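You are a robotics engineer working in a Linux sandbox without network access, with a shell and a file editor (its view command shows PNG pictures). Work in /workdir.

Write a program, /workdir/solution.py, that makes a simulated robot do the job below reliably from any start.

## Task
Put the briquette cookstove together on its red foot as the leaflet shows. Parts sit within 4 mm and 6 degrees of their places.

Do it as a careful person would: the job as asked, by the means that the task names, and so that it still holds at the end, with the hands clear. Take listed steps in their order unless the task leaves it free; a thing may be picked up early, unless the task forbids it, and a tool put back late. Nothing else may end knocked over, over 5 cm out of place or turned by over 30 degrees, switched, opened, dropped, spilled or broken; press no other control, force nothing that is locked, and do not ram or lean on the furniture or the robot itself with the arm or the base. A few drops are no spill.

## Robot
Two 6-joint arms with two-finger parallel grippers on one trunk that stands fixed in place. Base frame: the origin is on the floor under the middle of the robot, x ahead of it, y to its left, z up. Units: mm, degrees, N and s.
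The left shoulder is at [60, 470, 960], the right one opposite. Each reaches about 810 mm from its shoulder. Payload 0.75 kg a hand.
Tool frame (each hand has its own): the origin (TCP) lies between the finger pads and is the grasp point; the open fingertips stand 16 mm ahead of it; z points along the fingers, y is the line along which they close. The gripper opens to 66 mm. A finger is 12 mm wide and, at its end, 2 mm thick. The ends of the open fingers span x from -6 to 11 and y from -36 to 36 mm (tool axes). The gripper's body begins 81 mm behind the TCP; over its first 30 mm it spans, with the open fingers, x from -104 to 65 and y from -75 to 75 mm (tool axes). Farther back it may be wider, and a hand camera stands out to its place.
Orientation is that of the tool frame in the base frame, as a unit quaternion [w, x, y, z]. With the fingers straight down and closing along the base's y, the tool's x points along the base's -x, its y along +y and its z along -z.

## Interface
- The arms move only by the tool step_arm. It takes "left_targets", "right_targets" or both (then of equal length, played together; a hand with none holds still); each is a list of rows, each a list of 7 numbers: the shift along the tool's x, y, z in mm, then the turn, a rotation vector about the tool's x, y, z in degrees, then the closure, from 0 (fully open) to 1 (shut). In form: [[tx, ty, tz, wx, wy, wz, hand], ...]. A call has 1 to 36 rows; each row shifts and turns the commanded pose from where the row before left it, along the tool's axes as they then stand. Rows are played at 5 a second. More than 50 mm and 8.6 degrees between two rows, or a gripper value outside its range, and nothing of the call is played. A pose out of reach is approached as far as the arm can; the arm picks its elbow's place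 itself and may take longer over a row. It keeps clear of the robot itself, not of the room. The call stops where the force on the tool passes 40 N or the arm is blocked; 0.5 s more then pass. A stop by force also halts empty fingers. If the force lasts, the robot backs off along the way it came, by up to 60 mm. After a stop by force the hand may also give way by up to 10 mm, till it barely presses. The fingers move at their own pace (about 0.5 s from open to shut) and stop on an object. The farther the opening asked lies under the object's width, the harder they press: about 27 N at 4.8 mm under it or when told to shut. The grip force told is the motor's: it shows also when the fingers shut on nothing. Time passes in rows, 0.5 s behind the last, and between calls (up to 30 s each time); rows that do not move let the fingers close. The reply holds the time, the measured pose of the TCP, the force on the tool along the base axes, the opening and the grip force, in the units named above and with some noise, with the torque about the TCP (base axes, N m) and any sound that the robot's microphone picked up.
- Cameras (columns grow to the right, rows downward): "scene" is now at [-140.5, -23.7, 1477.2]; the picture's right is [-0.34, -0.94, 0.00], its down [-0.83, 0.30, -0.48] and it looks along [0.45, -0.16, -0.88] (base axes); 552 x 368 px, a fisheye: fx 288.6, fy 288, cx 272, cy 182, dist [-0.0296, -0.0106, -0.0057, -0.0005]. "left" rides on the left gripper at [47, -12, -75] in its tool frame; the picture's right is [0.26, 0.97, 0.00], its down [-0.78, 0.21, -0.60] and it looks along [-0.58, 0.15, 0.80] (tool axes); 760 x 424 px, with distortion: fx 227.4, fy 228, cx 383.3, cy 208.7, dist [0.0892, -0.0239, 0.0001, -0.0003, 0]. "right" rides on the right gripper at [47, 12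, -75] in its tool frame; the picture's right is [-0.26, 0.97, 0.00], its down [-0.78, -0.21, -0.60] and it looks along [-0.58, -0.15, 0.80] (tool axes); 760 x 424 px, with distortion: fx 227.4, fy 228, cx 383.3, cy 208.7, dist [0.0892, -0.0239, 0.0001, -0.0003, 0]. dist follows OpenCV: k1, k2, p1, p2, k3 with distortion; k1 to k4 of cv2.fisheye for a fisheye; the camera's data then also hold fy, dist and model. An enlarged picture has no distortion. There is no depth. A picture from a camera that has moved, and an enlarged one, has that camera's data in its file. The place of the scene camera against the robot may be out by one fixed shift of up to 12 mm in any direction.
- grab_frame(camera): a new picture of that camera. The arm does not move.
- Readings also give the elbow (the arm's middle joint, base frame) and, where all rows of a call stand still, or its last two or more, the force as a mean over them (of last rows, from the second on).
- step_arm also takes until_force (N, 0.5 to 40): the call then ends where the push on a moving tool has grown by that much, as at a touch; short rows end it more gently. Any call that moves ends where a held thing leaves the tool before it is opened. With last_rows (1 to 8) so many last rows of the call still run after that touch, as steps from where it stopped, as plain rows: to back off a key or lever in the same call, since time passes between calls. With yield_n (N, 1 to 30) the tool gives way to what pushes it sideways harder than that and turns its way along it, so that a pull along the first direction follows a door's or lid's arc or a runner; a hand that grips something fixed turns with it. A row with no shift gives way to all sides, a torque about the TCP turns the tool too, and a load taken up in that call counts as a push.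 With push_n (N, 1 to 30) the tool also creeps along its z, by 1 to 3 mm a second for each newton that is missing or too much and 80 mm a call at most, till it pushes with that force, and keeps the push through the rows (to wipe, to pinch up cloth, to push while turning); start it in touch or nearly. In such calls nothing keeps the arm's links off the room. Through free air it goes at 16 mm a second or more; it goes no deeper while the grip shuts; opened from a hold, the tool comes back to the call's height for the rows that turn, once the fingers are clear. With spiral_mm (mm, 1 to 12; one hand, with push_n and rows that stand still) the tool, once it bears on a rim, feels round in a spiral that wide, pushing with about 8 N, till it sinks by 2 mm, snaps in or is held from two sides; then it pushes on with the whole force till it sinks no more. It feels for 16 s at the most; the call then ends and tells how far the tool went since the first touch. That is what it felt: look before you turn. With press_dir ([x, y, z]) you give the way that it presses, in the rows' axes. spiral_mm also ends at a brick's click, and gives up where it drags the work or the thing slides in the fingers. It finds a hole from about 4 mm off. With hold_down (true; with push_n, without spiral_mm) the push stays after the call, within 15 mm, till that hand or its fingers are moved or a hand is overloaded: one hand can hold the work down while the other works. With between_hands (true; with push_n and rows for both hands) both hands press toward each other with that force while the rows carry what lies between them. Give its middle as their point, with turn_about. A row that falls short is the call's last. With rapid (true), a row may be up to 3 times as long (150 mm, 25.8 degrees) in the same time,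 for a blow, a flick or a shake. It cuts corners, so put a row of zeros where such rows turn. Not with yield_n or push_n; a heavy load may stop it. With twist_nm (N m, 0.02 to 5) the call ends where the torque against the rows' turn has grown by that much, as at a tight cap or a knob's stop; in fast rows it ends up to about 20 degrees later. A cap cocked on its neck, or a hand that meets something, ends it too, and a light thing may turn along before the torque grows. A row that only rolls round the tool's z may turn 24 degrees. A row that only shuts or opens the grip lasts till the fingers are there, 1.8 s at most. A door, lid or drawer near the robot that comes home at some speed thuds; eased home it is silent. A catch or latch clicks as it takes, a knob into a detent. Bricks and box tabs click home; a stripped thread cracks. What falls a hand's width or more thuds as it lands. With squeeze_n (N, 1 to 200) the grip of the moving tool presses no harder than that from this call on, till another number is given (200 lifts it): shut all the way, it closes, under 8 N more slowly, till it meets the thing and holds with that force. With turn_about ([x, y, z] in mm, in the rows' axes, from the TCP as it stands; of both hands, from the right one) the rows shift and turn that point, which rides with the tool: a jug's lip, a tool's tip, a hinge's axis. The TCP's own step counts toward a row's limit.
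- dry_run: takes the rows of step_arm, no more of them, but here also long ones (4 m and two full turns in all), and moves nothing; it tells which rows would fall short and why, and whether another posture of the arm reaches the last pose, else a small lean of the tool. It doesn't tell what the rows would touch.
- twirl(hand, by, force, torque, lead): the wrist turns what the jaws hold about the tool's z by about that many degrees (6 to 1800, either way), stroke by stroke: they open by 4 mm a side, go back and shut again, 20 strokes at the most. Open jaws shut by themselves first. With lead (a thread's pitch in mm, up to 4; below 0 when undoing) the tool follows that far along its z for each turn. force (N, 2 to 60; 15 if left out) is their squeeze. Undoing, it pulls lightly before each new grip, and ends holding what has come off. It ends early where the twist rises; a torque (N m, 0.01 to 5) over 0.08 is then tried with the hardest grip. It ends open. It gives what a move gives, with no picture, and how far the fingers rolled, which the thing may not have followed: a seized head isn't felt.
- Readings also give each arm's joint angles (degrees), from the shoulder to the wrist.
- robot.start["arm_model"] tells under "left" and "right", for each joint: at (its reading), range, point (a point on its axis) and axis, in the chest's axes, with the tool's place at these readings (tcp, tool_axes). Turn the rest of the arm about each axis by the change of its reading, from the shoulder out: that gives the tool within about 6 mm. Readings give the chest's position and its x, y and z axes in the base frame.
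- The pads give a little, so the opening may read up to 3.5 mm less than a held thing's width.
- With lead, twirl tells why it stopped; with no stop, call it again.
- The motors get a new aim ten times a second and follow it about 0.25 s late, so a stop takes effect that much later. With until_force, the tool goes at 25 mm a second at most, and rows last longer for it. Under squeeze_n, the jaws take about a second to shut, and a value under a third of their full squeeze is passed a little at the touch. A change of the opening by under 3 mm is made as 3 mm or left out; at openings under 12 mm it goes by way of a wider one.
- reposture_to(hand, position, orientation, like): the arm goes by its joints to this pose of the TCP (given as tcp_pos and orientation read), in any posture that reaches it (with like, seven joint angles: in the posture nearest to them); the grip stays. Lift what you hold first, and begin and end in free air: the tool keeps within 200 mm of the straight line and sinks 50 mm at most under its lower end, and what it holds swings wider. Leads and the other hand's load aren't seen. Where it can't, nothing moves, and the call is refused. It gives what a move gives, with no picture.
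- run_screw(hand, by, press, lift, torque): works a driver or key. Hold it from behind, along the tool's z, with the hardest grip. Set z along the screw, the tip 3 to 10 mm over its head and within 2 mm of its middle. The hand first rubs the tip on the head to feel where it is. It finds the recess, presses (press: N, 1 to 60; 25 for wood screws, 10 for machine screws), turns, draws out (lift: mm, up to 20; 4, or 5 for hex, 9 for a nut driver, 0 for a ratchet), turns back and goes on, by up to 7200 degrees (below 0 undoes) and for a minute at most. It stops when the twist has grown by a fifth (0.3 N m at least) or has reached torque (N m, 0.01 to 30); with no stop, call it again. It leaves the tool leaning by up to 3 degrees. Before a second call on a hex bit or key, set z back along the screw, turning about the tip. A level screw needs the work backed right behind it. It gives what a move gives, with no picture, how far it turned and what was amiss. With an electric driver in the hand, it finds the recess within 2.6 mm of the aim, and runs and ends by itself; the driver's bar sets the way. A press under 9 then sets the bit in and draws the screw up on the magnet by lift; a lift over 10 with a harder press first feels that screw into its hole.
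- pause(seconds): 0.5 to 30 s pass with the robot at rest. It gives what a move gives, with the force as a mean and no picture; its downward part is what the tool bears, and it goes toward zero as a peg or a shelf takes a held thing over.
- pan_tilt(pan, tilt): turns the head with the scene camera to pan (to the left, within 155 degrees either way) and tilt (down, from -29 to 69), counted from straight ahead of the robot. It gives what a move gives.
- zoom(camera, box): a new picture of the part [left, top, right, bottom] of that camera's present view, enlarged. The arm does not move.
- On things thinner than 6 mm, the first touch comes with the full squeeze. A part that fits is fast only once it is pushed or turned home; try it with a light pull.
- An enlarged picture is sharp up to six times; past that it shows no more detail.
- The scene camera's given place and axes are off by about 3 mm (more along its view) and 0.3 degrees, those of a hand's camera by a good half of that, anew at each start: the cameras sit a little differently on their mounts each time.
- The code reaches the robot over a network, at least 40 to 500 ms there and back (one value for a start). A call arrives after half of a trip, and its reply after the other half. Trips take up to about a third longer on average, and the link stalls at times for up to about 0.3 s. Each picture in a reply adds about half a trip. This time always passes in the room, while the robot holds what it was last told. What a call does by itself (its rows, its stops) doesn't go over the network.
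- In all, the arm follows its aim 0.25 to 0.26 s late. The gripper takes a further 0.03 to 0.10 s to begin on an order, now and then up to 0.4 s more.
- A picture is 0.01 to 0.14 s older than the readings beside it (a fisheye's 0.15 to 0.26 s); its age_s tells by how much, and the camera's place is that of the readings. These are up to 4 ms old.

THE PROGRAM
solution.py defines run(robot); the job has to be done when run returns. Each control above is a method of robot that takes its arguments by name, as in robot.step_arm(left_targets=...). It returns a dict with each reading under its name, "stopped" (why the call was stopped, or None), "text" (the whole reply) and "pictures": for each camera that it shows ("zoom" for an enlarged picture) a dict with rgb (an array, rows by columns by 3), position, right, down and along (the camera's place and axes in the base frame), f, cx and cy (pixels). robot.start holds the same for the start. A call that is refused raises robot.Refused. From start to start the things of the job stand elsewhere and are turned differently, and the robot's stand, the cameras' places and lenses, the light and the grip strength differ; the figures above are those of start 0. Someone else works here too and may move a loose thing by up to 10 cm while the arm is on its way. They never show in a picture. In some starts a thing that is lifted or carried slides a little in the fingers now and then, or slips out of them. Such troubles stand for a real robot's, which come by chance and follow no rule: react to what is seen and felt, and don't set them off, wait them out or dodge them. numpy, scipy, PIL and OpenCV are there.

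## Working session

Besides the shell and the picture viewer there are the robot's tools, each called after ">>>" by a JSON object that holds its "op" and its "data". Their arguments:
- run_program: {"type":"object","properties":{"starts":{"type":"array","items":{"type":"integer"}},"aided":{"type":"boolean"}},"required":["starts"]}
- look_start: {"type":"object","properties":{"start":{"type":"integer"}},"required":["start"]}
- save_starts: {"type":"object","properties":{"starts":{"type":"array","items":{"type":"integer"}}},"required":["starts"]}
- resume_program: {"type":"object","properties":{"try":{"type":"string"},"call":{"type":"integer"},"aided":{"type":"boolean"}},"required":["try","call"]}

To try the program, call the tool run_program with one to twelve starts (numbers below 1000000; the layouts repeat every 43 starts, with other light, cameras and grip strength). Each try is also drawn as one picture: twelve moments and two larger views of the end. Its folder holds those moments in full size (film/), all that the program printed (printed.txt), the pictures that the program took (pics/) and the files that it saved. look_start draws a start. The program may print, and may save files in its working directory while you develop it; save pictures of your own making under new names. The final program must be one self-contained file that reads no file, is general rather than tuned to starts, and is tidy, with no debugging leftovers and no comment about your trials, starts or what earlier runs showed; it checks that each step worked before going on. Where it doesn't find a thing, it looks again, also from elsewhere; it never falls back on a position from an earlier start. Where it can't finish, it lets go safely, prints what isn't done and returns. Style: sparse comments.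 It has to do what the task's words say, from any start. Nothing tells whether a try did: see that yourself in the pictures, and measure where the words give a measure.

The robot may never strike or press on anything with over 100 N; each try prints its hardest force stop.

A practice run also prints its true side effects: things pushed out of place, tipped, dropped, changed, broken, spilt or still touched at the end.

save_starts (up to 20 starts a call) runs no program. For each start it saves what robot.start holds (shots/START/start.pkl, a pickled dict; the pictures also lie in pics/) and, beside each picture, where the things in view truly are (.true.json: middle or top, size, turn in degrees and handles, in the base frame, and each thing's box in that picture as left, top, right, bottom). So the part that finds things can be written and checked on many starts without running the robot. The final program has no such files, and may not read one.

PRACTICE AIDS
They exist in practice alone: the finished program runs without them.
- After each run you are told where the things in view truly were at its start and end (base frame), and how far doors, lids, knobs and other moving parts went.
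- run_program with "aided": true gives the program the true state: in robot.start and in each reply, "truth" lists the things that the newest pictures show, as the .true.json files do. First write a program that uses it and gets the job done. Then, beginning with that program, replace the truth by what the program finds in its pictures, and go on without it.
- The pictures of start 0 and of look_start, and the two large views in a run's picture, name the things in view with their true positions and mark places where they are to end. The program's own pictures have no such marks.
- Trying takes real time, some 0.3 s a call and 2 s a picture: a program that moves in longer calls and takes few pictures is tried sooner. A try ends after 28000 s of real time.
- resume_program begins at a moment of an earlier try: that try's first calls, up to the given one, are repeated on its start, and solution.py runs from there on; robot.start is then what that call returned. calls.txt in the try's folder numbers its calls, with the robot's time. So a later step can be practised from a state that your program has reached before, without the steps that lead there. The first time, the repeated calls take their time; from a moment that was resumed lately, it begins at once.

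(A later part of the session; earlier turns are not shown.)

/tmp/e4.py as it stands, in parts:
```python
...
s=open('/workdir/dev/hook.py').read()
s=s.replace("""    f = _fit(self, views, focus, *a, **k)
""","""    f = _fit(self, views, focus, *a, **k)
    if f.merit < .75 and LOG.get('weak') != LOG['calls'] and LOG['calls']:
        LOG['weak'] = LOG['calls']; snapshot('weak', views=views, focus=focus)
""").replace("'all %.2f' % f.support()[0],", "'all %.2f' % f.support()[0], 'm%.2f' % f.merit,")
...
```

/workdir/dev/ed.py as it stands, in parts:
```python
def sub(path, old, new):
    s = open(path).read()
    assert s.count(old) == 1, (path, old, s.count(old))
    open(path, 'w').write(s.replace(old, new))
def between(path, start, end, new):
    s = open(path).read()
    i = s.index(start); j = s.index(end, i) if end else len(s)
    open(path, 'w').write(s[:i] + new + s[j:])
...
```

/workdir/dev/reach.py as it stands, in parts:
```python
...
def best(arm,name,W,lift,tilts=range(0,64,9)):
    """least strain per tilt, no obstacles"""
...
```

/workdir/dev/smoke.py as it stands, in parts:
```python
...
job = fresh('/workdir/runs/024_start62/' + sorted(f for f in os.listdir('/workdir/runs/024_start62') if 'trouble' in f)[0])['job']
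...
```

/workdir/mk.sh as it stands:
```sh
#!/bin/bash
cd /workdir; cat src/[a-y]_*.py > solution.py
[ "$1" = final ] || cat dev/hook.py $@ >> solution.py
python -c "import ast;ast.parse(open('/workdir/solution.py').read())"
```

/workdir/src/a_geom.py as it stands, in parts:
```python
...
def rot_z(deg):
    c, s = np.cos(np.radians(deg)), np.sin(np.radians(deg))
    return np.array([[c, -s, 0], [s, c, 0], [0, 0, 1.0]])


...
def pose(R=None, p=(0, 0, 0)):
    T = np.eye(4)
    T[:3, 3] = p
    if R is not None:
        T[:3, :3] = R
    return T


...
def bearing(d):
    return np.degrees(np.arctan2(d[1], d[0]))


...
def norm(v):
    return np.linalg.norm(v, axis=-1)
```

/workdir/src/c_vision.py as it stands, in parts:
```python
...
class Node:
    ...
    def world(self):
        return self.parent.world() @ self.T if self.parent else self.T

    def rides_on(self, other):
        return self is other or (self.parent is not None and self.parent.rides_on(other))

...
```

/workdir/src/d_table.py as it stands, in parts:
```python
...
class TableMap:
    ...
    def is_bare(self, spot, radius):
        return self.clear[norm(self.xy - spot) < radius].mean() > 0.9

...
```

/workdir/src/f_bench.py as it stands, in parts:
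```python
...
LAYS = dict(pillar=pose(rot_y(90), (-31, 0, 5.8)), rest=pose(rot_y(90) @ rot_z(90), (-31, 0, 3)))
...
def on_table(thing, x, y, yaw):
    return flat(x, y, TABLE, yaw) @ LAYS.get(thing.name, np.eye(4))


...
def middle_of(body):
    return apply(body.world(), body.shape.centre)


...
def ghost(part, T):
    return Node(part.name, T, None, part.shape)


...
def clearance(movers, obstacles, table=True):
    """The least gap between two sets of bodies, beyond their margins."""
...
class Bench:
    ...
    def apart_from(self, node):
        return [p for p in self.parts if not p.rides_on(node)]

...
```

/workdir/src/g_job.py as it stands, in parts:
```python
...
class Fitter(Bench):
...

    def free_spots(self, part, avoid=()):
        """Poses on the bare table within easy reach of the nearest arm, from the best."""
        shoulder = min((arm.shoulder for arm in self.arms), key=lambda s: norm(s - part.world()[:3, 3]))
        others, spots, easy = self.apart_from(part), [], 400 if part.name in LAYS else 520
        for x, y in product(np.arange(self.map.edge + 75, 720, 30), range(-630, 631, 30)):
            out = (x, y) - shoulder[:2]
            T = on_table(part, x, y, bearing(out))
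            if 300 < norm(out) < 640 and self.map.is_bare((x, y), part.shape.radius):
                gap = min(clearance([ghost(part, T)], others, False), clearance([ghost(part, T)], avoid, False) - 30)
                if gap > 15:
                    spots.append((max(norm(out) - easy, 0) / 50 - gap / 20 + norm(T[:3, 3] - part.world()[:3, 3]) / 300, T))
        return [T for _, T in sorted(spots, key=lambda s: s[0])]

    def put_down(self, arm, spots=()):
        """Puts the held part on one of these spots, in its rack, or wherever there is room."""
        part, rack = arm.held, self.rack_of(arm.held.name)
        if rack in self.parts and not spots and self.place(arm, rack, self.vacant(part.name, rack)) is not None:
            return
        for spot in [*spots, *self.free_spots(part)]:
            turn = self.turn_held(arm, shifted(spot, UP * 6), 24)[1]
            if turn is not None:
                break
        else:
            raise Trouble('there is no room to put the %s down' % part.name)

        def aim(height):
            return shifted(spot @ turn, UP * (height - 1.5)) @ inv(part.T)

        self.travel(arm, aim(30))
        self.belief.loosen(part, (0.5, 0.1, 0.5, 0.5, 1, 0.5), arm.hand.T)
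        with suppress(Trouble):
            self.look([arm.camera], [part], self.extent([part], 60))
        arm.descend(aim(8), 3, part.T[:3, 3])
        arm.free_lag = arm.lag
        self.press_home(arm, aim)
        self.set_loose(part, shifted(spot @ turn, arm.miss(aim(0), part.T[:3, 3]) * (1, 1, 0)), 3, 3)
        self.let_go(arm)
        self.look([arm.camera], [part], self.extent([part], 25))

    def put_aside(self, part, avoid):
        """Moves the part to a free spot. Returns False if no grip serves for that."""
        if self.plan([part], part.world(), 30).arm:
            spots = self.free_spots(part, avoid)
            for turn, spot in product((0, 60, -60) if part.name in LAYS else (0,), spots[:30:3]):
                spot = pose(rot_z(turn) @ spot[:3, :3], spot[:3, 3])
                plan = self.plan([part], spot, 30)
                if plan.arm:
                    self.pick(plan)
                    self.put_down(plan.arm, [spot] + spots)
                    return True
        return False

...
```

```bash
cd /workdir && cat dev/hook.py dev/load.py dev/fault.py dev/drill.py dev/dl.py; cat dev/ed.py
```

```text
# ---- development hooks
import time, pickle, traceback
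from PIL import Image
np.set_printoptions(suppress=True, linewidth=200, precision=1)
LOG = dict(n=0, calls=0, clock=0, t0=time.time())
def note(*a):
    with open('log.txt', 'a') as f:
        print('%3d %4.0f' % (LOG['calls'], LOG['clock']), *[round(float(x), 2) if isinstance(x, (float, np.floating)) else x for x in a], file=f)
def _draw(view, traces):
    im = np.ascontiguousarray((255 * (view.pic['rgb'] / 255.) ** .7).astype(np.uint8))
    for t in traces:
        if t.view is not view: continue
        t.confirmed(.9)
        for p, o, s, ol in zip(t.uv, t.offset, t.strength, t.outline):
            good = abs(o) < max(1.2, .9 * t.scale) and s > .15
            c = ((0, 255, 0) if ol else (0, 200, 255)) if good else ((255, 0, 0) if ol else (255, 0, 255))
            cv2.circle(im, tuple(np.round(p * 16).astype(int)), 14, c, -1, cv2.LINE_AA, 4)
    return im[::-1, ::-1] if view.size[0] == 760 else im
_fit = Bench.fit
def _logged_fit(self, views, focus, *a, **k):
    before = [[inv(v.camera.world()) @ b.world() for v in views] for b in focus]
    doubt = [round(float(self.doubt(focus[0], v.camera)), 1) for v in views]
    t0 = time.process_time()
    f = _fit(self, views, focus, *a, **k)
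    if f.merit < .75 and LOG.get('weak') != LOG['calls'] and LOG['calls']:
        LOG['weak'] = LOG['calls']; snapshot('weak', views=views, focus=focus)
    keep = self.belief.state(); self.belief.restore(f.after)
    LOG['n'] += 1; LOG['views'] = views
    ims = [_draw(v, f.traces) for v in views]; H = max(i.shape[0] for i in ims)
    Image.fromarray(np.hstack([np.pad(i, ((0, H - i.shape[0]), (0, 0), (0, 0))) for i in ims])).save('look%03d.jpg' % LOG['n'], quality=88)
    txt = ''
    for b, T0 in zip(focus, before):
        for v, T in zip(views, T0):
            g, n = np.sum([(0, 0)] + [((t.confirmed(.9) & t.outline).sum(), t.outline.sum()) for t in f.traces if t.body is b and t.view is v], 0); s = g / max(n, 1); d = unscrew(inv(T) @ inv(v.camera.world()) @ b.world())
            txt += '|%s %.2f/%d d%.1f,%.1f' % (v.camera.name[0], s, n, norm(d[:3]), norm(d[3:]))
    note('   look%03d' % LOG['n'], '+'.join(b.name for b in focus), doubt, txt, 'all %.2f' % f.support()[0], 'm%.2f' % f.merit, 'firm', ' '.join('%.2f' % f.firmness(b) for b in focus))
    self.belief.restore(keep)
    return f
Bench.fit = _logged_fit
_play = Arm.play
PLAYS = []
def _logged_play(self, way, *a, **k):
    q0, h0, lag = self.q.copy(), self.heading.copy(), self.lag.copy()
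    out = _play(self, way, *a, **k)
    PLAYS.append((self.name, LOG['calls'], q0, h0, lag, way[-1], self.heading.copy(), self.q.copy(), True, self.force))
    return out
Arm.play = _logged_play
class _Robot:
    def __init__(s, r): s._r = r; s.start = r.start; s.Refused = r.Refused
    def __getattr__(s, k):
        def call(**kw):
            out = getattr(s._r, k)(**kw); LOG['calls'] += 1; LOG['clock'] = out.get('clock', LOG['clock'])
            if out.get('stopped'): note('STOPPED', out['stopped'])
            extra = [l for l in out.get('text', '').split('\n') if l.split(':')[0] not in out and k == 'step_arm']
            if 'out of reach' in out.get('text', ''): note('TEXT', 'out of reach')
            if extra and extra != LOG.get('extra'): note('TEXT', extra)
            if k == 'step_arm': LOG['extra'] = extra
            return out
        return call
_init = Bench.__init__
def _keep(self, robot):
    LOG['job'] = self; _init(self, robot)
Bench.__init__ = _keep
import io, os, gzip
class _Pick(pickle.Pickler):
    def persistent_id(s, o):
        if isinstance(o, _Robot): return ('robot',)
        if isinstance(o, type) and globals().get(o.__name__) is o and o.__module__ == Node.__module__: return ('class', o.__name__)
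        if isinstance(o, Grip): return ('grip', tuple(o))
View.__getstate__ = lambda s: dict(pic=s.pic, camera=s.camera)
View.__setstate__ = lambda s, d: s.__init__(d['pic'], d['camera'])
def snapshot(tag, **objects):
    try:
        with gzip.open('snap%04d_%s.pkl' % (LOG['calls'], tag), 'wb', 1) as f: _Pick(f).dump(dict(job=LOG['job'], **objects))
    except Exception as e: note('no snapshot', repr(e))
def restore(path, robot=None):
    class U(pickle.Unpickler):
        def persistent_load(s, p): return robot if p[0] == 'robot' else globals()[p[1]] if p[0] == 'class' else Grip(*p[1])
    return U(gzip.open(path)).load()
_note = note
def note(*a):
    _note(*a)
    if a[0] == 'TROUBLE': snapshot('trouble', views=LOG.get('views'))
    if a[0] == 'released': snapshot('released', views=LOG.get('views'))
_run = run
def run(robot):
    try:
        _run(_Robot(robot))
    except Exception:
        note(traceback.format_exc()); print('EXC', traceback.format_exc().strip().split('\n')[-1])
    job = LOG['job']; pickle.dump(PLAYS, open('plays.pkl', 'wb'))
    for a in job.arms: note(a.name, a.error, unscrew(inv(a.mount) @ a.camera.T), a.lag)
    for p in job.parts: note(p.name, unscrew(p.world()))
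    note('real', time.time() - LOG['t0'], 'cpu', time.process_time())
import os, glob, sys
os.makedirs('/tmp/w', exist_ok=True); os.chdir('/tmp/w')
__name__ = '<run_path>'
for f in sorted(glob.glob('/workdir/src/[a-y]_*.py')) + ['/workdir/dev/hook.py']:
    exec(compile(open(f).read(), f, 'exec'))
def fresh(path):
    """A snapshot, with the present shapes."""
    s = restore(path); job = s['job']; LOG['job'] = job
    for n in job.belief.items:
        if isinstance(n, Node) and n.name in SHAPES and n.shape: n.shape = SHAPES[n.name]
    job.shapes = SHAPES; job.fixtures = getattr(job, 'fixtures', None) or [Node('platform', shape=make_platform()), job.map.find_leaflet()]
    for a in job.arms: a.shapes = make_finger(1), make_finger(-1), make_palm(a.side), make_link(FORE, 38), make_link(UPPER, 38)
    return s
SHAPES = make_shapes()
def sheet(ims, path='/workdir/pics/a.png', W=1520):
    rows, cur = [], []
    for i in ims:
        if cur and sum(c.shape[1] for c in cur) + i.shape[1] > W: rows.append(cur); cur = []
        cur.append(i)
    rows.append(cur); out = []
    for r in rows:
        H = max(i.shape[0] for i in r); a = np.hstack([np.pad(i, ((0, H - i.shape[0]), (0, 0), (0, 0))) for i in r]); out.append(np.pad(a, ((0, 0), (0, max(W - a.shape[1], 0)), (0, 0))))
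    Image.fromarray(np.vstack(out)).save(path)
import json
def pictures(run, upto, count):
    """The last pictures of a run, as the program got them."""
    files = sorted(glob.glob('/workdir/runs/%s/pics/*.png' % run), key=lambda f: int(os.path.basename(f).split('_')[0]))
    files = [f for f in files if int(os.path.basename(f).split('_')[0]) <= upto][-count:]
    return [dict(json.load(open(f[:-3] + 'json')), rgb=np.array(Image.open(f).convert('RGB')), file=f) for f in files]
def render(view, solids, step=2):
    """The model's materials over a zoomed picture."""
    u, v = np.meshgrid(np.arange(0, view.size[0], step), np.arange(0, view.size[1], step)); C = view.camera.world()
    rays = unit(np.stack([(u - view.pic['cx']) / view.f, (v - view.pic['cy']) / view.f, np.ones_like(u)], -1)).reshape(-1, 3) @ C[:3, :3].T
    m = first_hit(solids, C[:3, 3], rays, 0)[1].reshape(u.shape)
    col = np.array([(128,128,128),(0,0,255),(255,0,0),(200,150,50),(255,128,128),(255,255,0),(0,255,255),(255,0,255)])[m]
    im = (.75 * 255 * (view.pic['rgb'] / 255.) ** .6 + .25 * cv2.resize(col.astype(np.uint8), tuple(view.size), interpolation=0)).astype(np.uint8)
    return im[::-1, ::-1] if view.size[0] == 760 else im


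# ---- practice only: lets a carried part fall, to exercise the recovery
FAULT = dict(plan=None, at=None)
_travel, _send, _survey = Bench.travel, Arm.send, Bench.survey
def _faulty_travel(self, arm, T, first=True):
    if FAULT['plan'] is None:
        s = self.robot.start; FAULT['rng'] = rng = np.random.default_rng(int(abs(s['left_tcp_pos'][0] * 1000 + s['right_tcp_pos'][1] * 37)) + SALT)
        FAULT['plan'] = list(PLANS[rng.integers(len(PLANS))]); FAULT['skip'] = False; note('FAULT plan', FAULT['plan'])
    if arm.held and arm.held.name in FAULT['plan'] and sys._getframe(1).f_code.co_name == 'insert':
        FAULT['skip'] = not FAULT['skip']
        if FAULT['skip']:
            FAULT['plan'].remove(arm.held.name); FAULT['at'] = (arm, FAULT['rng'].uniform() ** POWER)
    elif arm.held and sys._getframe(1).f_code.co_name == 'insert': FAULT['skip'] = False
    return _travel(self, arm, T, first)
def _faulty_send(self, rows):
    if not FAULT['at'] or FAULT['at'][0] is not self: return _send(self, rows)
    k = int(FAULT['at'][1] * len(rows)); FAULT['at'] = None; rows = list(rows); more = rows[k:k + 3] + [np.zeros(6)] * 2
    for row in rows[k + 3:][::-1]: self.commanded = self.commanded @ inv(screw(row))
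    if k: _send(self, rows[:k])
    note('FAULT drop', self.held.name, 'row', k, 'of', len(rows), 'at', self.held.world()[:3, 3])
    snapshot('drop')
    self.asked = min(self.grip.width + 4, OPEN); _send(self, more); self.fingers(0)
    raise Trouble('the %s was let fall' % self.held.name)
def _told_survey(self):
    try: return _survey(self)
    finally:
        if FAULT['plan'] is not None:
            t = self.robot.grab_frame(camera='scene').get('truth') or []
            t = t.get('things', t.get('scene', [])) if isinstance(t, dict) else t
            try: note('TRUTH', *['%s %s y%d t%d;' % (x['name'].split()[-1], [int(c) for c in x['centre']], x['yaw'], x['tilt']) for x in t])
            except Exception: note('TRUTH', t)
            note('MISSING', [t.name for t in self.missing])
Bench.travel, Arm.send, Bench.survey = _faulty_travel, _faulty_send, _told_survey
import sys
SALT, POWER = 0, 1.3
PLANS = [['pillar', 'pillar', 'rest', 'rest'], ['cup', 'grate', 'liner', 'jacket', 'ring', 'rest'], ['pillar', 'rest'], ['rest', 'rest', 'rest'], ['liner', 'jacket', 'ring', 'rest']]


# ---- practice only: lets parts fall and has them found and put back
def _run(robot):
    s = robot.start; rng = np.random.default_rng(int(abs(s['left_tcp_pos'][0] * 1000 + s['right_tcp_pos'][1] * 37)) + SALT)
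    FAULT['plan'] = []
    job = Job(robot); job.recover()
    for _ in range(3):
        try: job.set_foot(); break
        except Trouble as e: note('TROUBLE', e); job.recover()
    results, failed = [], set()
    for name in DRILL:
        height = dict(cup=14, pillar=15, grate=67, liner=71, jacket=71, ring=163, rest=176)[name]
        seat = flat(*(job.foot.T[:3, 3] + polar(SEATS[name][1], rng.uniform(0, 360), height)), rng.uniform(0, 360))
        parts = [p for p in job.stock[name] if p in job.parts and (name not in LAYS or p.parent)]
        if not parts or name in failed: continue
        part = None
        try:
            plan = job.plan([parts[rng.integers(len(parts))]], seat, KINDS[name].carry)
            if not plan.arm: continue
            part = plan.part
            job.pick(plan); arm = plan.arm
            turn = job.turn_held(arm, seat, KINDS[name].carry)[1]
            FAULT['at'] = (arm, rng.uniform() ** POWER * (.3 if name in LAYS else 1))
            if turn is not None: job.travel(arm, shifted(seat @ turn, UP * KINDS[name].carry) @ inv(part.T))
        except (Trouble, TypeError) as e: note('TROUBLE', e)
        FAULT['at'] = None; done = False; trouble = True
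        for k in range(5):
            try:
                if trouble: job.recover()
                trouble = False
                rack = job.rack_of(name)
                if job.carrier(): job.put_down(job.carrier())
                else:
                    plan = job.plan([part], seat, KINDS[name].carry)
                    if plan.arm: job.pick(plan); job.put_down(plan.arm); done = True; break
                    else: job.clear_away(part, [job.foot])
            except Trouble as e:
                note('TROUBLE', e); trouble = True
                if 'not to be found' in str(e) and k: break
        note('RESULT', name, done, k); results.append((name, done, k))
        if not done:
            job.withdraw(); failed.add(name); job.missing = []
            if part: job.stock[name].remove(part)
    print(results)
DRILL, POWER, SALT = ['rest', 'pillar', 'rest', 'pillar', 'rest', 'pillar'], 1.0, 2
_seek = Bench.seek
def _kept_seek(self, table, views, cameras):
    if self.lifted and self.missing: snapshot('seek', table=table, views=views)
    return _seek(self, table, views, cameras)
Bench.seek = _kept_seek
import sys, re, glob
for d in sys.argv[1:]:
    print('==', d); name = None; finds = []
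    def flush():
        global finds
        if finds:
            b = max(finds, key=lambda f: f[0]); print('      best of %d: %s' % (len(finds), b[1])); finds = []
    for l in open('/workdir/runs/%s/log.txt' % d):
        l = l.rstrip(); w = l.split()
        if len(w) < 3: continue
        if w[2] == 'find':
            if name: finds.append((float(w[-4]), re.sub(r' +', ' ', l[13:])))
            continue
        if w[2] in ('FAULT', 'TROUBLE', 'RESULT', 'TRUTH', 'plan', 'released', 'STOPPED', 'held'):
            flush()
            if w[2] == 'FAULT': name = w[4]
            if w[2] == 'TRUTH':
                t = ' '.join(m for m in re.findall(r'%s \[.*?;' % name, l)) if name else ''
                if t != globals().get('last'): print(l[:8], 'TRUTH', t)
                last = t
            elif 'let fall' not in l and name: print(re.sub(r' +', ' ', l)[:130])
def sub(path, old, new):
    s = open(path).read()
    assert s.count(old) == 1, (path, old, s.count(old))
    open(path, 'w').write(s.replace(old, new))
def between(path, start, end, new):
    s = open(path).read()
    i = s.index(start); j = s.index(end, i) if end else len(s)
    open(path, 'w').write(s[:i] + new + s[j:])
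A, B, C, D, E, F, G = ('/workdir/src/' + n + '.py' for n in 'a_geom b_shapes c_vision d_table e_arm f_bench g_job'.split())
```

View /workdir/pics/a.png

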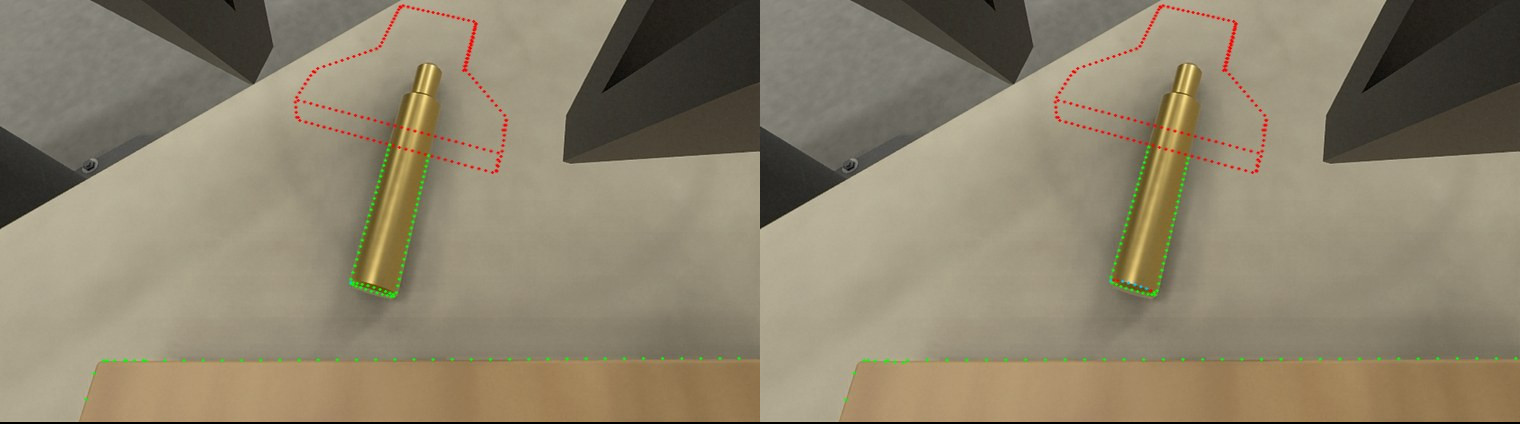

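```bash
cd /workdir && python dev/dl.py 032_start64 | tail -70; grep -n "look09[3-7]" runs/032_start64/log.txt
```

```text
129 194 TROUBLE the pillar is not seen where it should be
      best of 4:  pillar [449. 314. 768.2] 0.93 0.93 0.06 78.0 0.91
139 201 plan left pillar 2.81 width 12 low 30 tilt 9.0
141 214 TROUBLE the pillar is not seen where it should be
      best of 7:  pillar [427. 302. 794.4] 0.68 0.92 0.06 92.0 0.89
152 220 plan left pillar 0.11 width 12 low 30 tilt 9.0
164 248 held [ 0.1 -0.2 -0.9 -0.6 -0.2 -0. ] 10.6
191 283 released pillar [1.1 0.1 0.3 0.1 0.1 0.1] 0.97
191 283 RESULT pillar True 2
191 283 plan left rest 2.39 width 42 low 28 tilt 36.0
204 309 held [-0.1 -1.2 0.4 0.5 -0.1 -0.1] 41.0
205 311 FAULT drop rest row 3 of 17 at [389.9 -86.4 820.5]
      best of 3:  rest [395. -60.8 743. ] 90.0 0.93 0.0 214.0 0.85
219  327 TRUTH rest [390, -64, 743] y88 t90; rest [364, -162, 770] y-99 t0; rest [357, -209, 770] y-99 t0;
219 327 plan left rest 1.35 width 42 low 2.2 tilt 72.0
228 347 held [ 0.3 0.3 0. 0. -0.8 -0.2] 41.0
228 347 TROUBLE there is no room to put the rest down
234  349 TRUTH rest [390, -65, 780] y145 t90; rest [364, -162, 770] y-99 t0; rest [357, -209, 770] y-99 t0;
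235 349 held [ 0.3 0.2 0. -0. -0.8 -0.2] 41.0
235 349 TROUBLE there is no room to put the rest down
241  353 TRUTH rest [390, -65, 780] y147 t90; rest [364, -162, 770] y-99 t0; rest [357, -209, 770] y-99 t0;
242 353 held [ 0.3 0.2 0. -0. -0.8 -0.2] 41.0
242 353 TROUBLE there is no room to put the rest down
248  357 TRUTH rest [390, -66, 781] y145 t90; rest [364, -162, 770] y-99 t0; rest [357, -209, 770] y-99 t0;
248 357 TROUBLE there is no room to put the rest down
254  361 TRUTH rest [390, -66, 781] y147 t90; rest [364, -162, 770] y-99 t0; rest [357, -209, 770] y-99 t0;
254 361 TROUBLE there is no room to put the rest down
254 361 RESULT rest False 4
266 385 plan left pillar 0.19 width 12 low 30 tilt 9.0
279 409 held [-0.7 0.6 -0.8 0.4 1. -0.1] 10.6
280 419 FAULT drop pillar row 8 of 31 at [436.1 272.3 817.9]
      best of 1:  pillar [472. 234.3 745.8] 90.0 0.93 0.0 105.0 0.72
293  433 TRUTH pillar [466, 229, 746] y-138 t90; pillar [382, 277, 778] y-126 t0; pillar [354, 238, 778] y-126 t0;
293 433 plan left pillar 1.21 width 12 low 2.2 tilt 63.0
303 457 held [-0.4 0.1 -1.1 -0.1 0.6 0.1] 10.6
331 570 released pillar [-0.7 0.8 0.5 0.2 -0.2 0.3] 0.86
331 570 RESULT pillar True 0
331 570 plan left pillar 0.36 width 12 low 30 tilt 9.0
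345 604 held [-0.1 -1.4 -1.7 1.1 0.2 -0. ] 10.6
346 616 FAULT drop pillar row 0 of 48 at [386.9 281.3 786.9]
      best of 3:  pillar [318.6 311.9 745.8] 90.0 1.0 0.0 109.0 1.0
360  632 TRUTH pillar [411, 315, 778] y108 t0; pillar [313, 306, 746] y40 t90; pillar [353, 238, 778] y-126 t0;
360 632 plan left pillar 5.15 width 12 low 2.2 tilt 90.0
363 659 TROUBLE there is no room for the fingers at the pillar
370  672 TRUTH pillar [313, 306, 746] y40 t90;
370 672 plan left pillar 8.45 width 12 low 2.2 tilt 81.0
373 693 TROUBLE there is no room for the fingers at the pillar
380 706 plan left pillar 5.23 width 12 low 2.2 tilt 90.0
383 732 TROUBLE there is no room for the fingers at the pillar
390 746 plan left pillar 5.17 width 12 low 2.2 tilt 90.0
393 773 TROUBLE there is no room for the fingers at the pillar
400 786 plan left pillar 5.18 width 12 low 2.2 tilt 90.0
403 812 TROUBLE there is no room for the fingers at the pillar
403 812 RESULT pillar False 4
405 825 plan right cup 2.14 width 58 low 8 tilt 18.0
415 843 held [ 0.1 0.1 -0. -0.1 0.3 0. ] 55.4
416 846 FAULT drop cup row 10 of 17 at [418.6 34.5 810.3]
      best of 6:  cup [436.3 63.5 768.2] 17.91 0.89 0.06 303.0 0.86
433  862 TRUTH cup [426, 59, 773] y7 t19;
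433 862 plan left cup 1.96 width 58 low 8 tilt 9.0
443 889 held [-0. 0.6 0.5 -1.1 -0. -0.1] 56.6
455 908 RESULT cup True 0
455 908 plan right ring 0.91 width 44 low 18 tilt 18.0
466 928 held [-0.5 -0.9 -0. -0. 0.1 0.1] 43.5
467 933 FAULT drop ring row 19 of 56 at [ 471.5 -299. 884.2]
      best of 1:  ring [ 482.7 -268.2 755.5] 0.0 0.92 0.0 146.3 0.87
481  953 TRUTH ring [477, -271, 755] y176 t0;
481 953 plan right ring 0.72 width 44 low 18 tilt 18.0
492 973 held [-0.4 -0.7 -0.4 0.1 -0.2 0.2] 43.5
505 1003 RESULT ring True 0
232:345  604    look093 pillar [19.9] |l 0.83/72 d4.4,3.3 all 0.63 m0.73 firm 0.68
233:345  604    look094 pillar [15.8] |l 0.93/67 d9.9,0.4 all 0.63 m0.78 firm 0.81
243:363  659    look095 pillar [5.4] |l 0.95/61 d2.5,0.2 all 0.36 m0.66 firm 0.72
244:363  659    look096 pillar [8.4] |l 1.00/68 d4.5,1.4 all 0.39 m0.70 firm 1.00
249:373  693    look097 pillar [6.3] |l 0.98/56 d2.5,0.2 all 0.38 m0.68 firm 0.94
```

```bash
cd /workdir && cat > /tmp/e.py <<'EOF'
exec(open('/workdir/dev/ed.py').read())
between(G, "    def free_spots(self, part, avoid=()):", "    def put_down(self, arm, spots=()):", '''    def free_spots(self, part, avoid=()):
        """Poses on the bare table within easy reach of the nearest arm, from the best. A slender part may lie any way round."""
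        shoulder = min((arm.shoulder for arm in self.arms), key=lambda s: norm(s - part.world()[:3, 3]))
        easy, turns = (400, (0, 60, -60, 120, -120, 180)) if part.name in LAYS else (520, (0,))
        others, spots = self.apart_from(part), []
        for x, y in product(np.arange(self.map.edge + 75, 720, 30), range(-630, 631, 30)):
            out = (x, y) - shoulder[:2]
            if 300 < norm(out) < 640 and self.map.is_bare((x, y), part.shape.radius):
                ghosts = [ghost(part, on_table(part, x, y, bearing(out) + turn)) for turn in turns]
                gap = min(clearance(ghosts, others, False), clearance(ghosts, avoid, False) - 30)
                if gap > 15:
                    spots.append((max(norm(out) - easy, 0) / 50 - gap / 20 + norm((x, y) - middle_of(part)[:2]) / 300, ghosts))
        return [ghosts[k].T for k in range(len(turns)) for _, ghosts in sorted(spots, key=lambda s: s[0])]

''')
sub(G, '''            for turn, spot in product((0, 60, -60) if part.name in LAYS else (0,), spots[:30:3]):
                spot = pose(rot_z(turn) @ spot[:3, :3], spot[:3, 3])
''', '''            for spot in spots[::len(spots) // 30 + 1]:
''')
sub('/workdir/dev/drill.py', "if part: job.stock[name].remove(part)", "if part: job.stock[name].remove(part); job.parts = [p for p in job.parts if p is not part or not any(p.rides_on(a.hand) for a in job.arms)]")
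sub('/workdir/dev/drill.py', "1.0, 2\n", "1.0, 3\n")
EOF
python /tmp/e.py && ./mk.sh dev/fault.py dev/drill.py && cat dev/smoke.py | head -30; tail -8 dev/drill.py
```

```text
exec(open('/workdir/dev/load.py').read())
note = print
job = fresh('/workdir/runs/024_start62/' + sorted(f for f in os.listdir('/workdir/runs/024_start62') if 'trouble' in f)[0])['job']
for arm in job.arms:
    for x, y, h in LOOKOUTS:
        T = tool((x, y * arm.side, 1020), h * arm.side, 0); print(arm.name, arm.joints_for(T), arm.strain(T), job.route(arm, T)[0])
print([(f.name, unscrew(f.T)) for f in job.fixtures], job.map.edge)
print([(p.name, job.is_plausible(p)) for p in job.loose()])
print(job.choose_part('pillar')[:3])
            if part: job.stock[name].remove(part); job.parts = [p for p in job.parts if p is not part or not any(p.rides_on(a.hand) for a in job.arms)]
    print(results)
DRILL, POWER, SALT = ['rest', 'pillar', 'rest', 'pillar', 'rest', 'pillar'], 1.0, 3
_seek = Bench.seek
def _kept_seek(self, table, views, cameras):
    if self.lifted and self.missing: snapshot('seek', table=table, views=views)
    return _seek(self, table, views, cameras)
Bench.seek = _kept_seek
```

>>> {"op": "run_program", "data": {"starts": [64,65,66,67], "aided": true}}

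```text
start 64: the program ran to its end; ended at 1630 s after 743 calls; force stops 0; side effects: cs rest0 is still touched; picture: runs/033_start64/film.png
truly, at the start (base frame, mm): stove foot middle [365.0, 53.0, 756.0], turned -2.0 degrees; ash cup middle [505.0, -27.0, 751.0], turned -2.0 degrees; pillar middle [407.0, 317.0, 778.0], turned -125.0 degrees; pillar middle [380.0, 278.0, 778.0], turned -125.0 degrees; pillar middle [353.0, 238.0, 778.0], turned -125.0 degrees; grate middle [576.0, 171.0, 749.0], turned -161.0 degrees; clay liner middle [404.0, 450.0, 776.0], turned -177.0 degrees; stove jacket middle [542.0, -190.0, 790.0], turned 16.0 degrees; top ring middle [425.0, -389.0, 755.0], turned -175.0 degrees; pot rest middle [371.0, -123.0, 770.0], turned -100.0 degrees; pot rest middle [363.0, -170.0, 770.0], turned -100.0 degrees; pot rest middle [355.0, -217.0, 770.0], turned -100.0 degrees; slotted holder middle [363.0, -170.0, 751.0], turned -100.0 degrees; pillar block middle [380.0, 278.0, 753.0], turned -125.0 degrees
truly, at the end (base frame, mm): stove foot middle [365.0, 53.0, 756.0], turned -2.0 degrees; ash cup middle [505.0, -27.0, 751.0], turned -2.0 degrees; pillar middle [398.0, 327.0, 778.0], turned -127.0 degrees; pillar middle [368.0, 290.0, 778.0], turned 163.0 degrees; pillar middle [340.0, 249.0, 778.0], turned 20.0 degrees; grate middle [576.0, 171.0, 749.0], turned -161.0 degrees; clay liner middle [404.0, 450.0, 776.0], turned -177.0 degrees; stove jacket middle [496.0, -214.0, 790.0], turned 16.0 degrees; top ring middle [425.0, -389.0, 755.0], turned -175.0 degrees; pot rest middle [102.0, -77.0, 156.0], turned -89.0 degrees; pot rest middle [363.0, -171.0, 770.0], turned -100.0 degrees; pot rest middle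 [355.0, -218.0, 770.0], turned -100.0 degrees; pillar block middle [369.0, 289.0, 753.0], turned -126.0 degrees; slotted holder middle [363.0, -171.0, 751.0], turned -100.0 degrees; leaflet middle [802.0, -46.0, 873.0], turned -86.0 degrees
[('rest', False, 4), ('pillar', True, 1), ('pillar', True, 0), ('pillar', True, 1)]

start 65: the program ran to its end; ended at 675 s after 487 calls; force stops 0; side effects: none; picture: runs/033_start65/film.png
truly, at the start (base frame, mm): stove foot middle [560.0, -48.0, 756.0], turned 129.0 degrees; ash cup middle [528.0, 140.0, 751.0], turned -62.0 degrees; pillar middle [466.0, 368.0, 778.0], turned -115.0 degrees; pillar middle [446.0, 324.0, 778.0], turned -115.0 degrees; pillar middle [426.0, 281.0, 778.0], turned -115.0 degrees; grate middle [683.0, 155.0, 749.0], turned 90.0 degrees; clay liner middle [598.0, 400.0, 776.0], turned -161.0 degrees; stove jacket middle [652.0, -246.0, 790.0], turned -20.0 degrees; top ring middle [600.0, -435.0, 755.0], turned -97.0 degrees; pot rest middle [466.0, -226.0, 770.0], turned -57.0 degrees; pot rest middle [492.0, -266.0, 770.0], turned -57.0 degrees; pot rest middle [518.0, -306.0, 770.0], turned -57.0 degrees; pillar block middle [446.0, 324.0, 753.0], turned -115.0 degrees; slotted holder middle [492.0, -266.0, 751.0], turned -57.0 degrees
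truly, at the end (base frame, mm): stove foot middle [452.0, -15.0, 756.0], turned 91.0 degrees; ash cup middle [528.0, 140.0, 751.0], turned -62.0 degrees; pillar middle [473.0, 366.0, 778.0], turned -123.0 degrees; pillar middle [451.0, 324.0, 778.0], turned -15.0 degrees; pillar middle [428.0, 282.0, 778.0], turned -118.0 degrees; grate middle [683.0, 155.0, 749.0], turned 90.0 degrees; clay liner middle [598.0, 400.0, 776.0], turned -161.0 degrees; stove jacket middle [652.0, -246.0, 790.0], turned -20.0 degrees; top ring middle [600.0, -435.0, 755.0], turned -97.0 degrees; pot rest middle [447.0, -422.0, 743.0], turned 76.0 degrees; pot rest middle [468.0, -224.0, 770.0], turned -57.0 degrees; pot rest middle [444.0, -539.0, 743.0], turned 59.0 degrees; pillar block middle [451.0, 324.0, 753.0], turned -118.0 degrees
[('rest', True, 0), ('pillar', True, 0), ('rest', True, 0), ('pillar', True, 0), ('rest', True, 0), ('pillar', True, 0)]

start 66: the program ran to its end; ended at 1404 s after 685 calls; force stops 0; side effects: cs rest0 on the floor; picture: runs/033_start66/film.png
truly, at the start (base frame, mm): stove foot middle [523.0, -8.0, 756.0], turned -87.0 degrees; ash cup middle [361.0, -26.0, 751.0], turned -120.0 degrees; pillar middle [429.0, 314.0, 778.0], turned -109.0 degrees; pillar middle [413.0, 269.0, 778.0], turned -109.0 degrees; pillar middle [398.0, 223.0, 778.0], turned -109.0 degrees; grate middle [568.0, 190.0, 749.0], turned 31.0 degrees; clay liner middle [574.0, 332.0, 776.0], turned -6.0 degrees; stove jacket middle [548.0, -235.0, 790.0], turned 53.0 degrees; top ring middle [657.0, -392.0, 755.0], turned -108.0 degrees; pot rest middle [358.0, -231.0, 770.0], turned -87.0 degrees; pot rest middle [361.0, -279.0, 770.0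], turned -87.0 degrees; pot rest middle [364.0, -327.0, 770.0], turned -87.0 degrees; pillar block middle [413.0, 269.0, 753.0], turned -109.0 degrees; slotted holder middle [361.0, -279.0, 751.0], turned -87.0 degrees
truly, at the end (base frame, mm): stove foot middle [410.0, -12.0, 756.0], turned -140.0 degrees; ash cup middle [491.0, -349.0, 751.0], turned -151.0 degrees; pillar middle [427.0, 314.0, 778.0], turned 82.0 degrees; pillar middle [412.0, 269.0, 778.0], turned -108.0 degrees; pillar middle [396.0, 224.0, 778.0], turned 61.0 degrees; grate middle [568.0, 190.0, 749.0], turned 31.0 degrees; clay liner middle [574.0, 332.0, 776.0], turned -6.0 degrees; stove jacket middle [548.0, -235.0, 790.0], turned 53.0 degrees; top ring middle [657.0, -392.0, 755.0], turned -108.0 degrees; pot rest middle [364.0, -277.0, 770.0], turned 93.0 degrees; pot rest middle [366.0, -325.0, 770.0], turned -87.0 degrees; pillar block middle [412.0, 269.0, 753.0], turned -108.0 degrees; slotted holder middle [363.0, -277.0, 751.0], turned -87.0 degrees
[('rest', True, 0), ('pillar', True, 0), ('rest', False, 4), ('pillar', True, 0), ('pillar', True, 0)]

start 67: the program ran to its end; ended at 1868 s after 843 calls; force stops 0; side effects: cs rest0 on the floor; picture: runs/033_start67/film.png
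truly, at the start (base frame, mm): stove foot middle [521.0, -165.0, 756.0], turned -168.0 degrees; ash cup middle [383.0, 20.0, 751.0], turned 39.0 degrees; pillar middle [409.0, 223.0, 778.0], turned -67.0 degrees; pillar middle [428.0, 179.0, 778.0], turned -67.0 degrees; pillar middle [447.0, 135.0, 778.0], turned -67.0 degrees; grate middle [590.0, 31.0, 749.0], turned 117.0 degrees; clay liner middle [560.0, 198.0, 776.0], turned 105.0 degrees; stove jacket middle [556.0, -354.0, 790.0], turned -56.0 degrees; top ring middle [694.0, -529.0, 755.0], turned -126.0 degrees; pot rest middle [389.0, -362.0, 770.0], turned -79.0 degrees; pot rest middle [399.0, -409.0, 770.0], turned -79.0 degrees; pot rest middle [408.0, -456.0, 770.0], turned -79.0 degrees; pillar block middle [428.0, 179.0, 753.0], turned -67.0 degrees; slotted holder middle [399.0, -409.0, 751.0], turned -79.0 degrees
truly, at the end (base frame, mm): stove foot middle [409.0, -18.0, 756.0], turned 167.0 degrees; ash cup middle [509.0, 301.0, 751.0], turned 80.0 degrees; pillar middle [404.0, 230.0, 778.0], turned -71.0 degrees; pillar middle [420.0, 185.0, 778.0], turned -58.0 degrees; pillar middle [439.0, 141.0, 778.0], turned -57.0 degrees; grate middle [590.0, 31.0, 749.0], turned 117.0 degrees; clay liner middle [560.0, 198.0, 776.0], turned 105.0 degrees; stove jacket middle [556.0, -354.0, 790.0], turned -56.0 degrees; top ring middle [694.0, -529.0, 755.0], turned -126.0 degrees; pot rest middle [404.0, -453.0, 770.0], turned -80.0 degrees; pot rest middle [438.0, -371.0, 747.0], turned 11.0 degrees; pillar block middle [421.0, 186.0, 753.0], turned -69.0 degrees; slotted holder middle [396.0, -403.0, 751.0], turned -80.0 degrees; leaflet middle [835.0, -132.0, 873.0], turned -96.0 degrees
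[('rest', True, 1), ('pillar', True, 0), ('rest', True, 3), ('pillar', True, 0), ('rest', False, 1), ('pillar', True, 1)]
```

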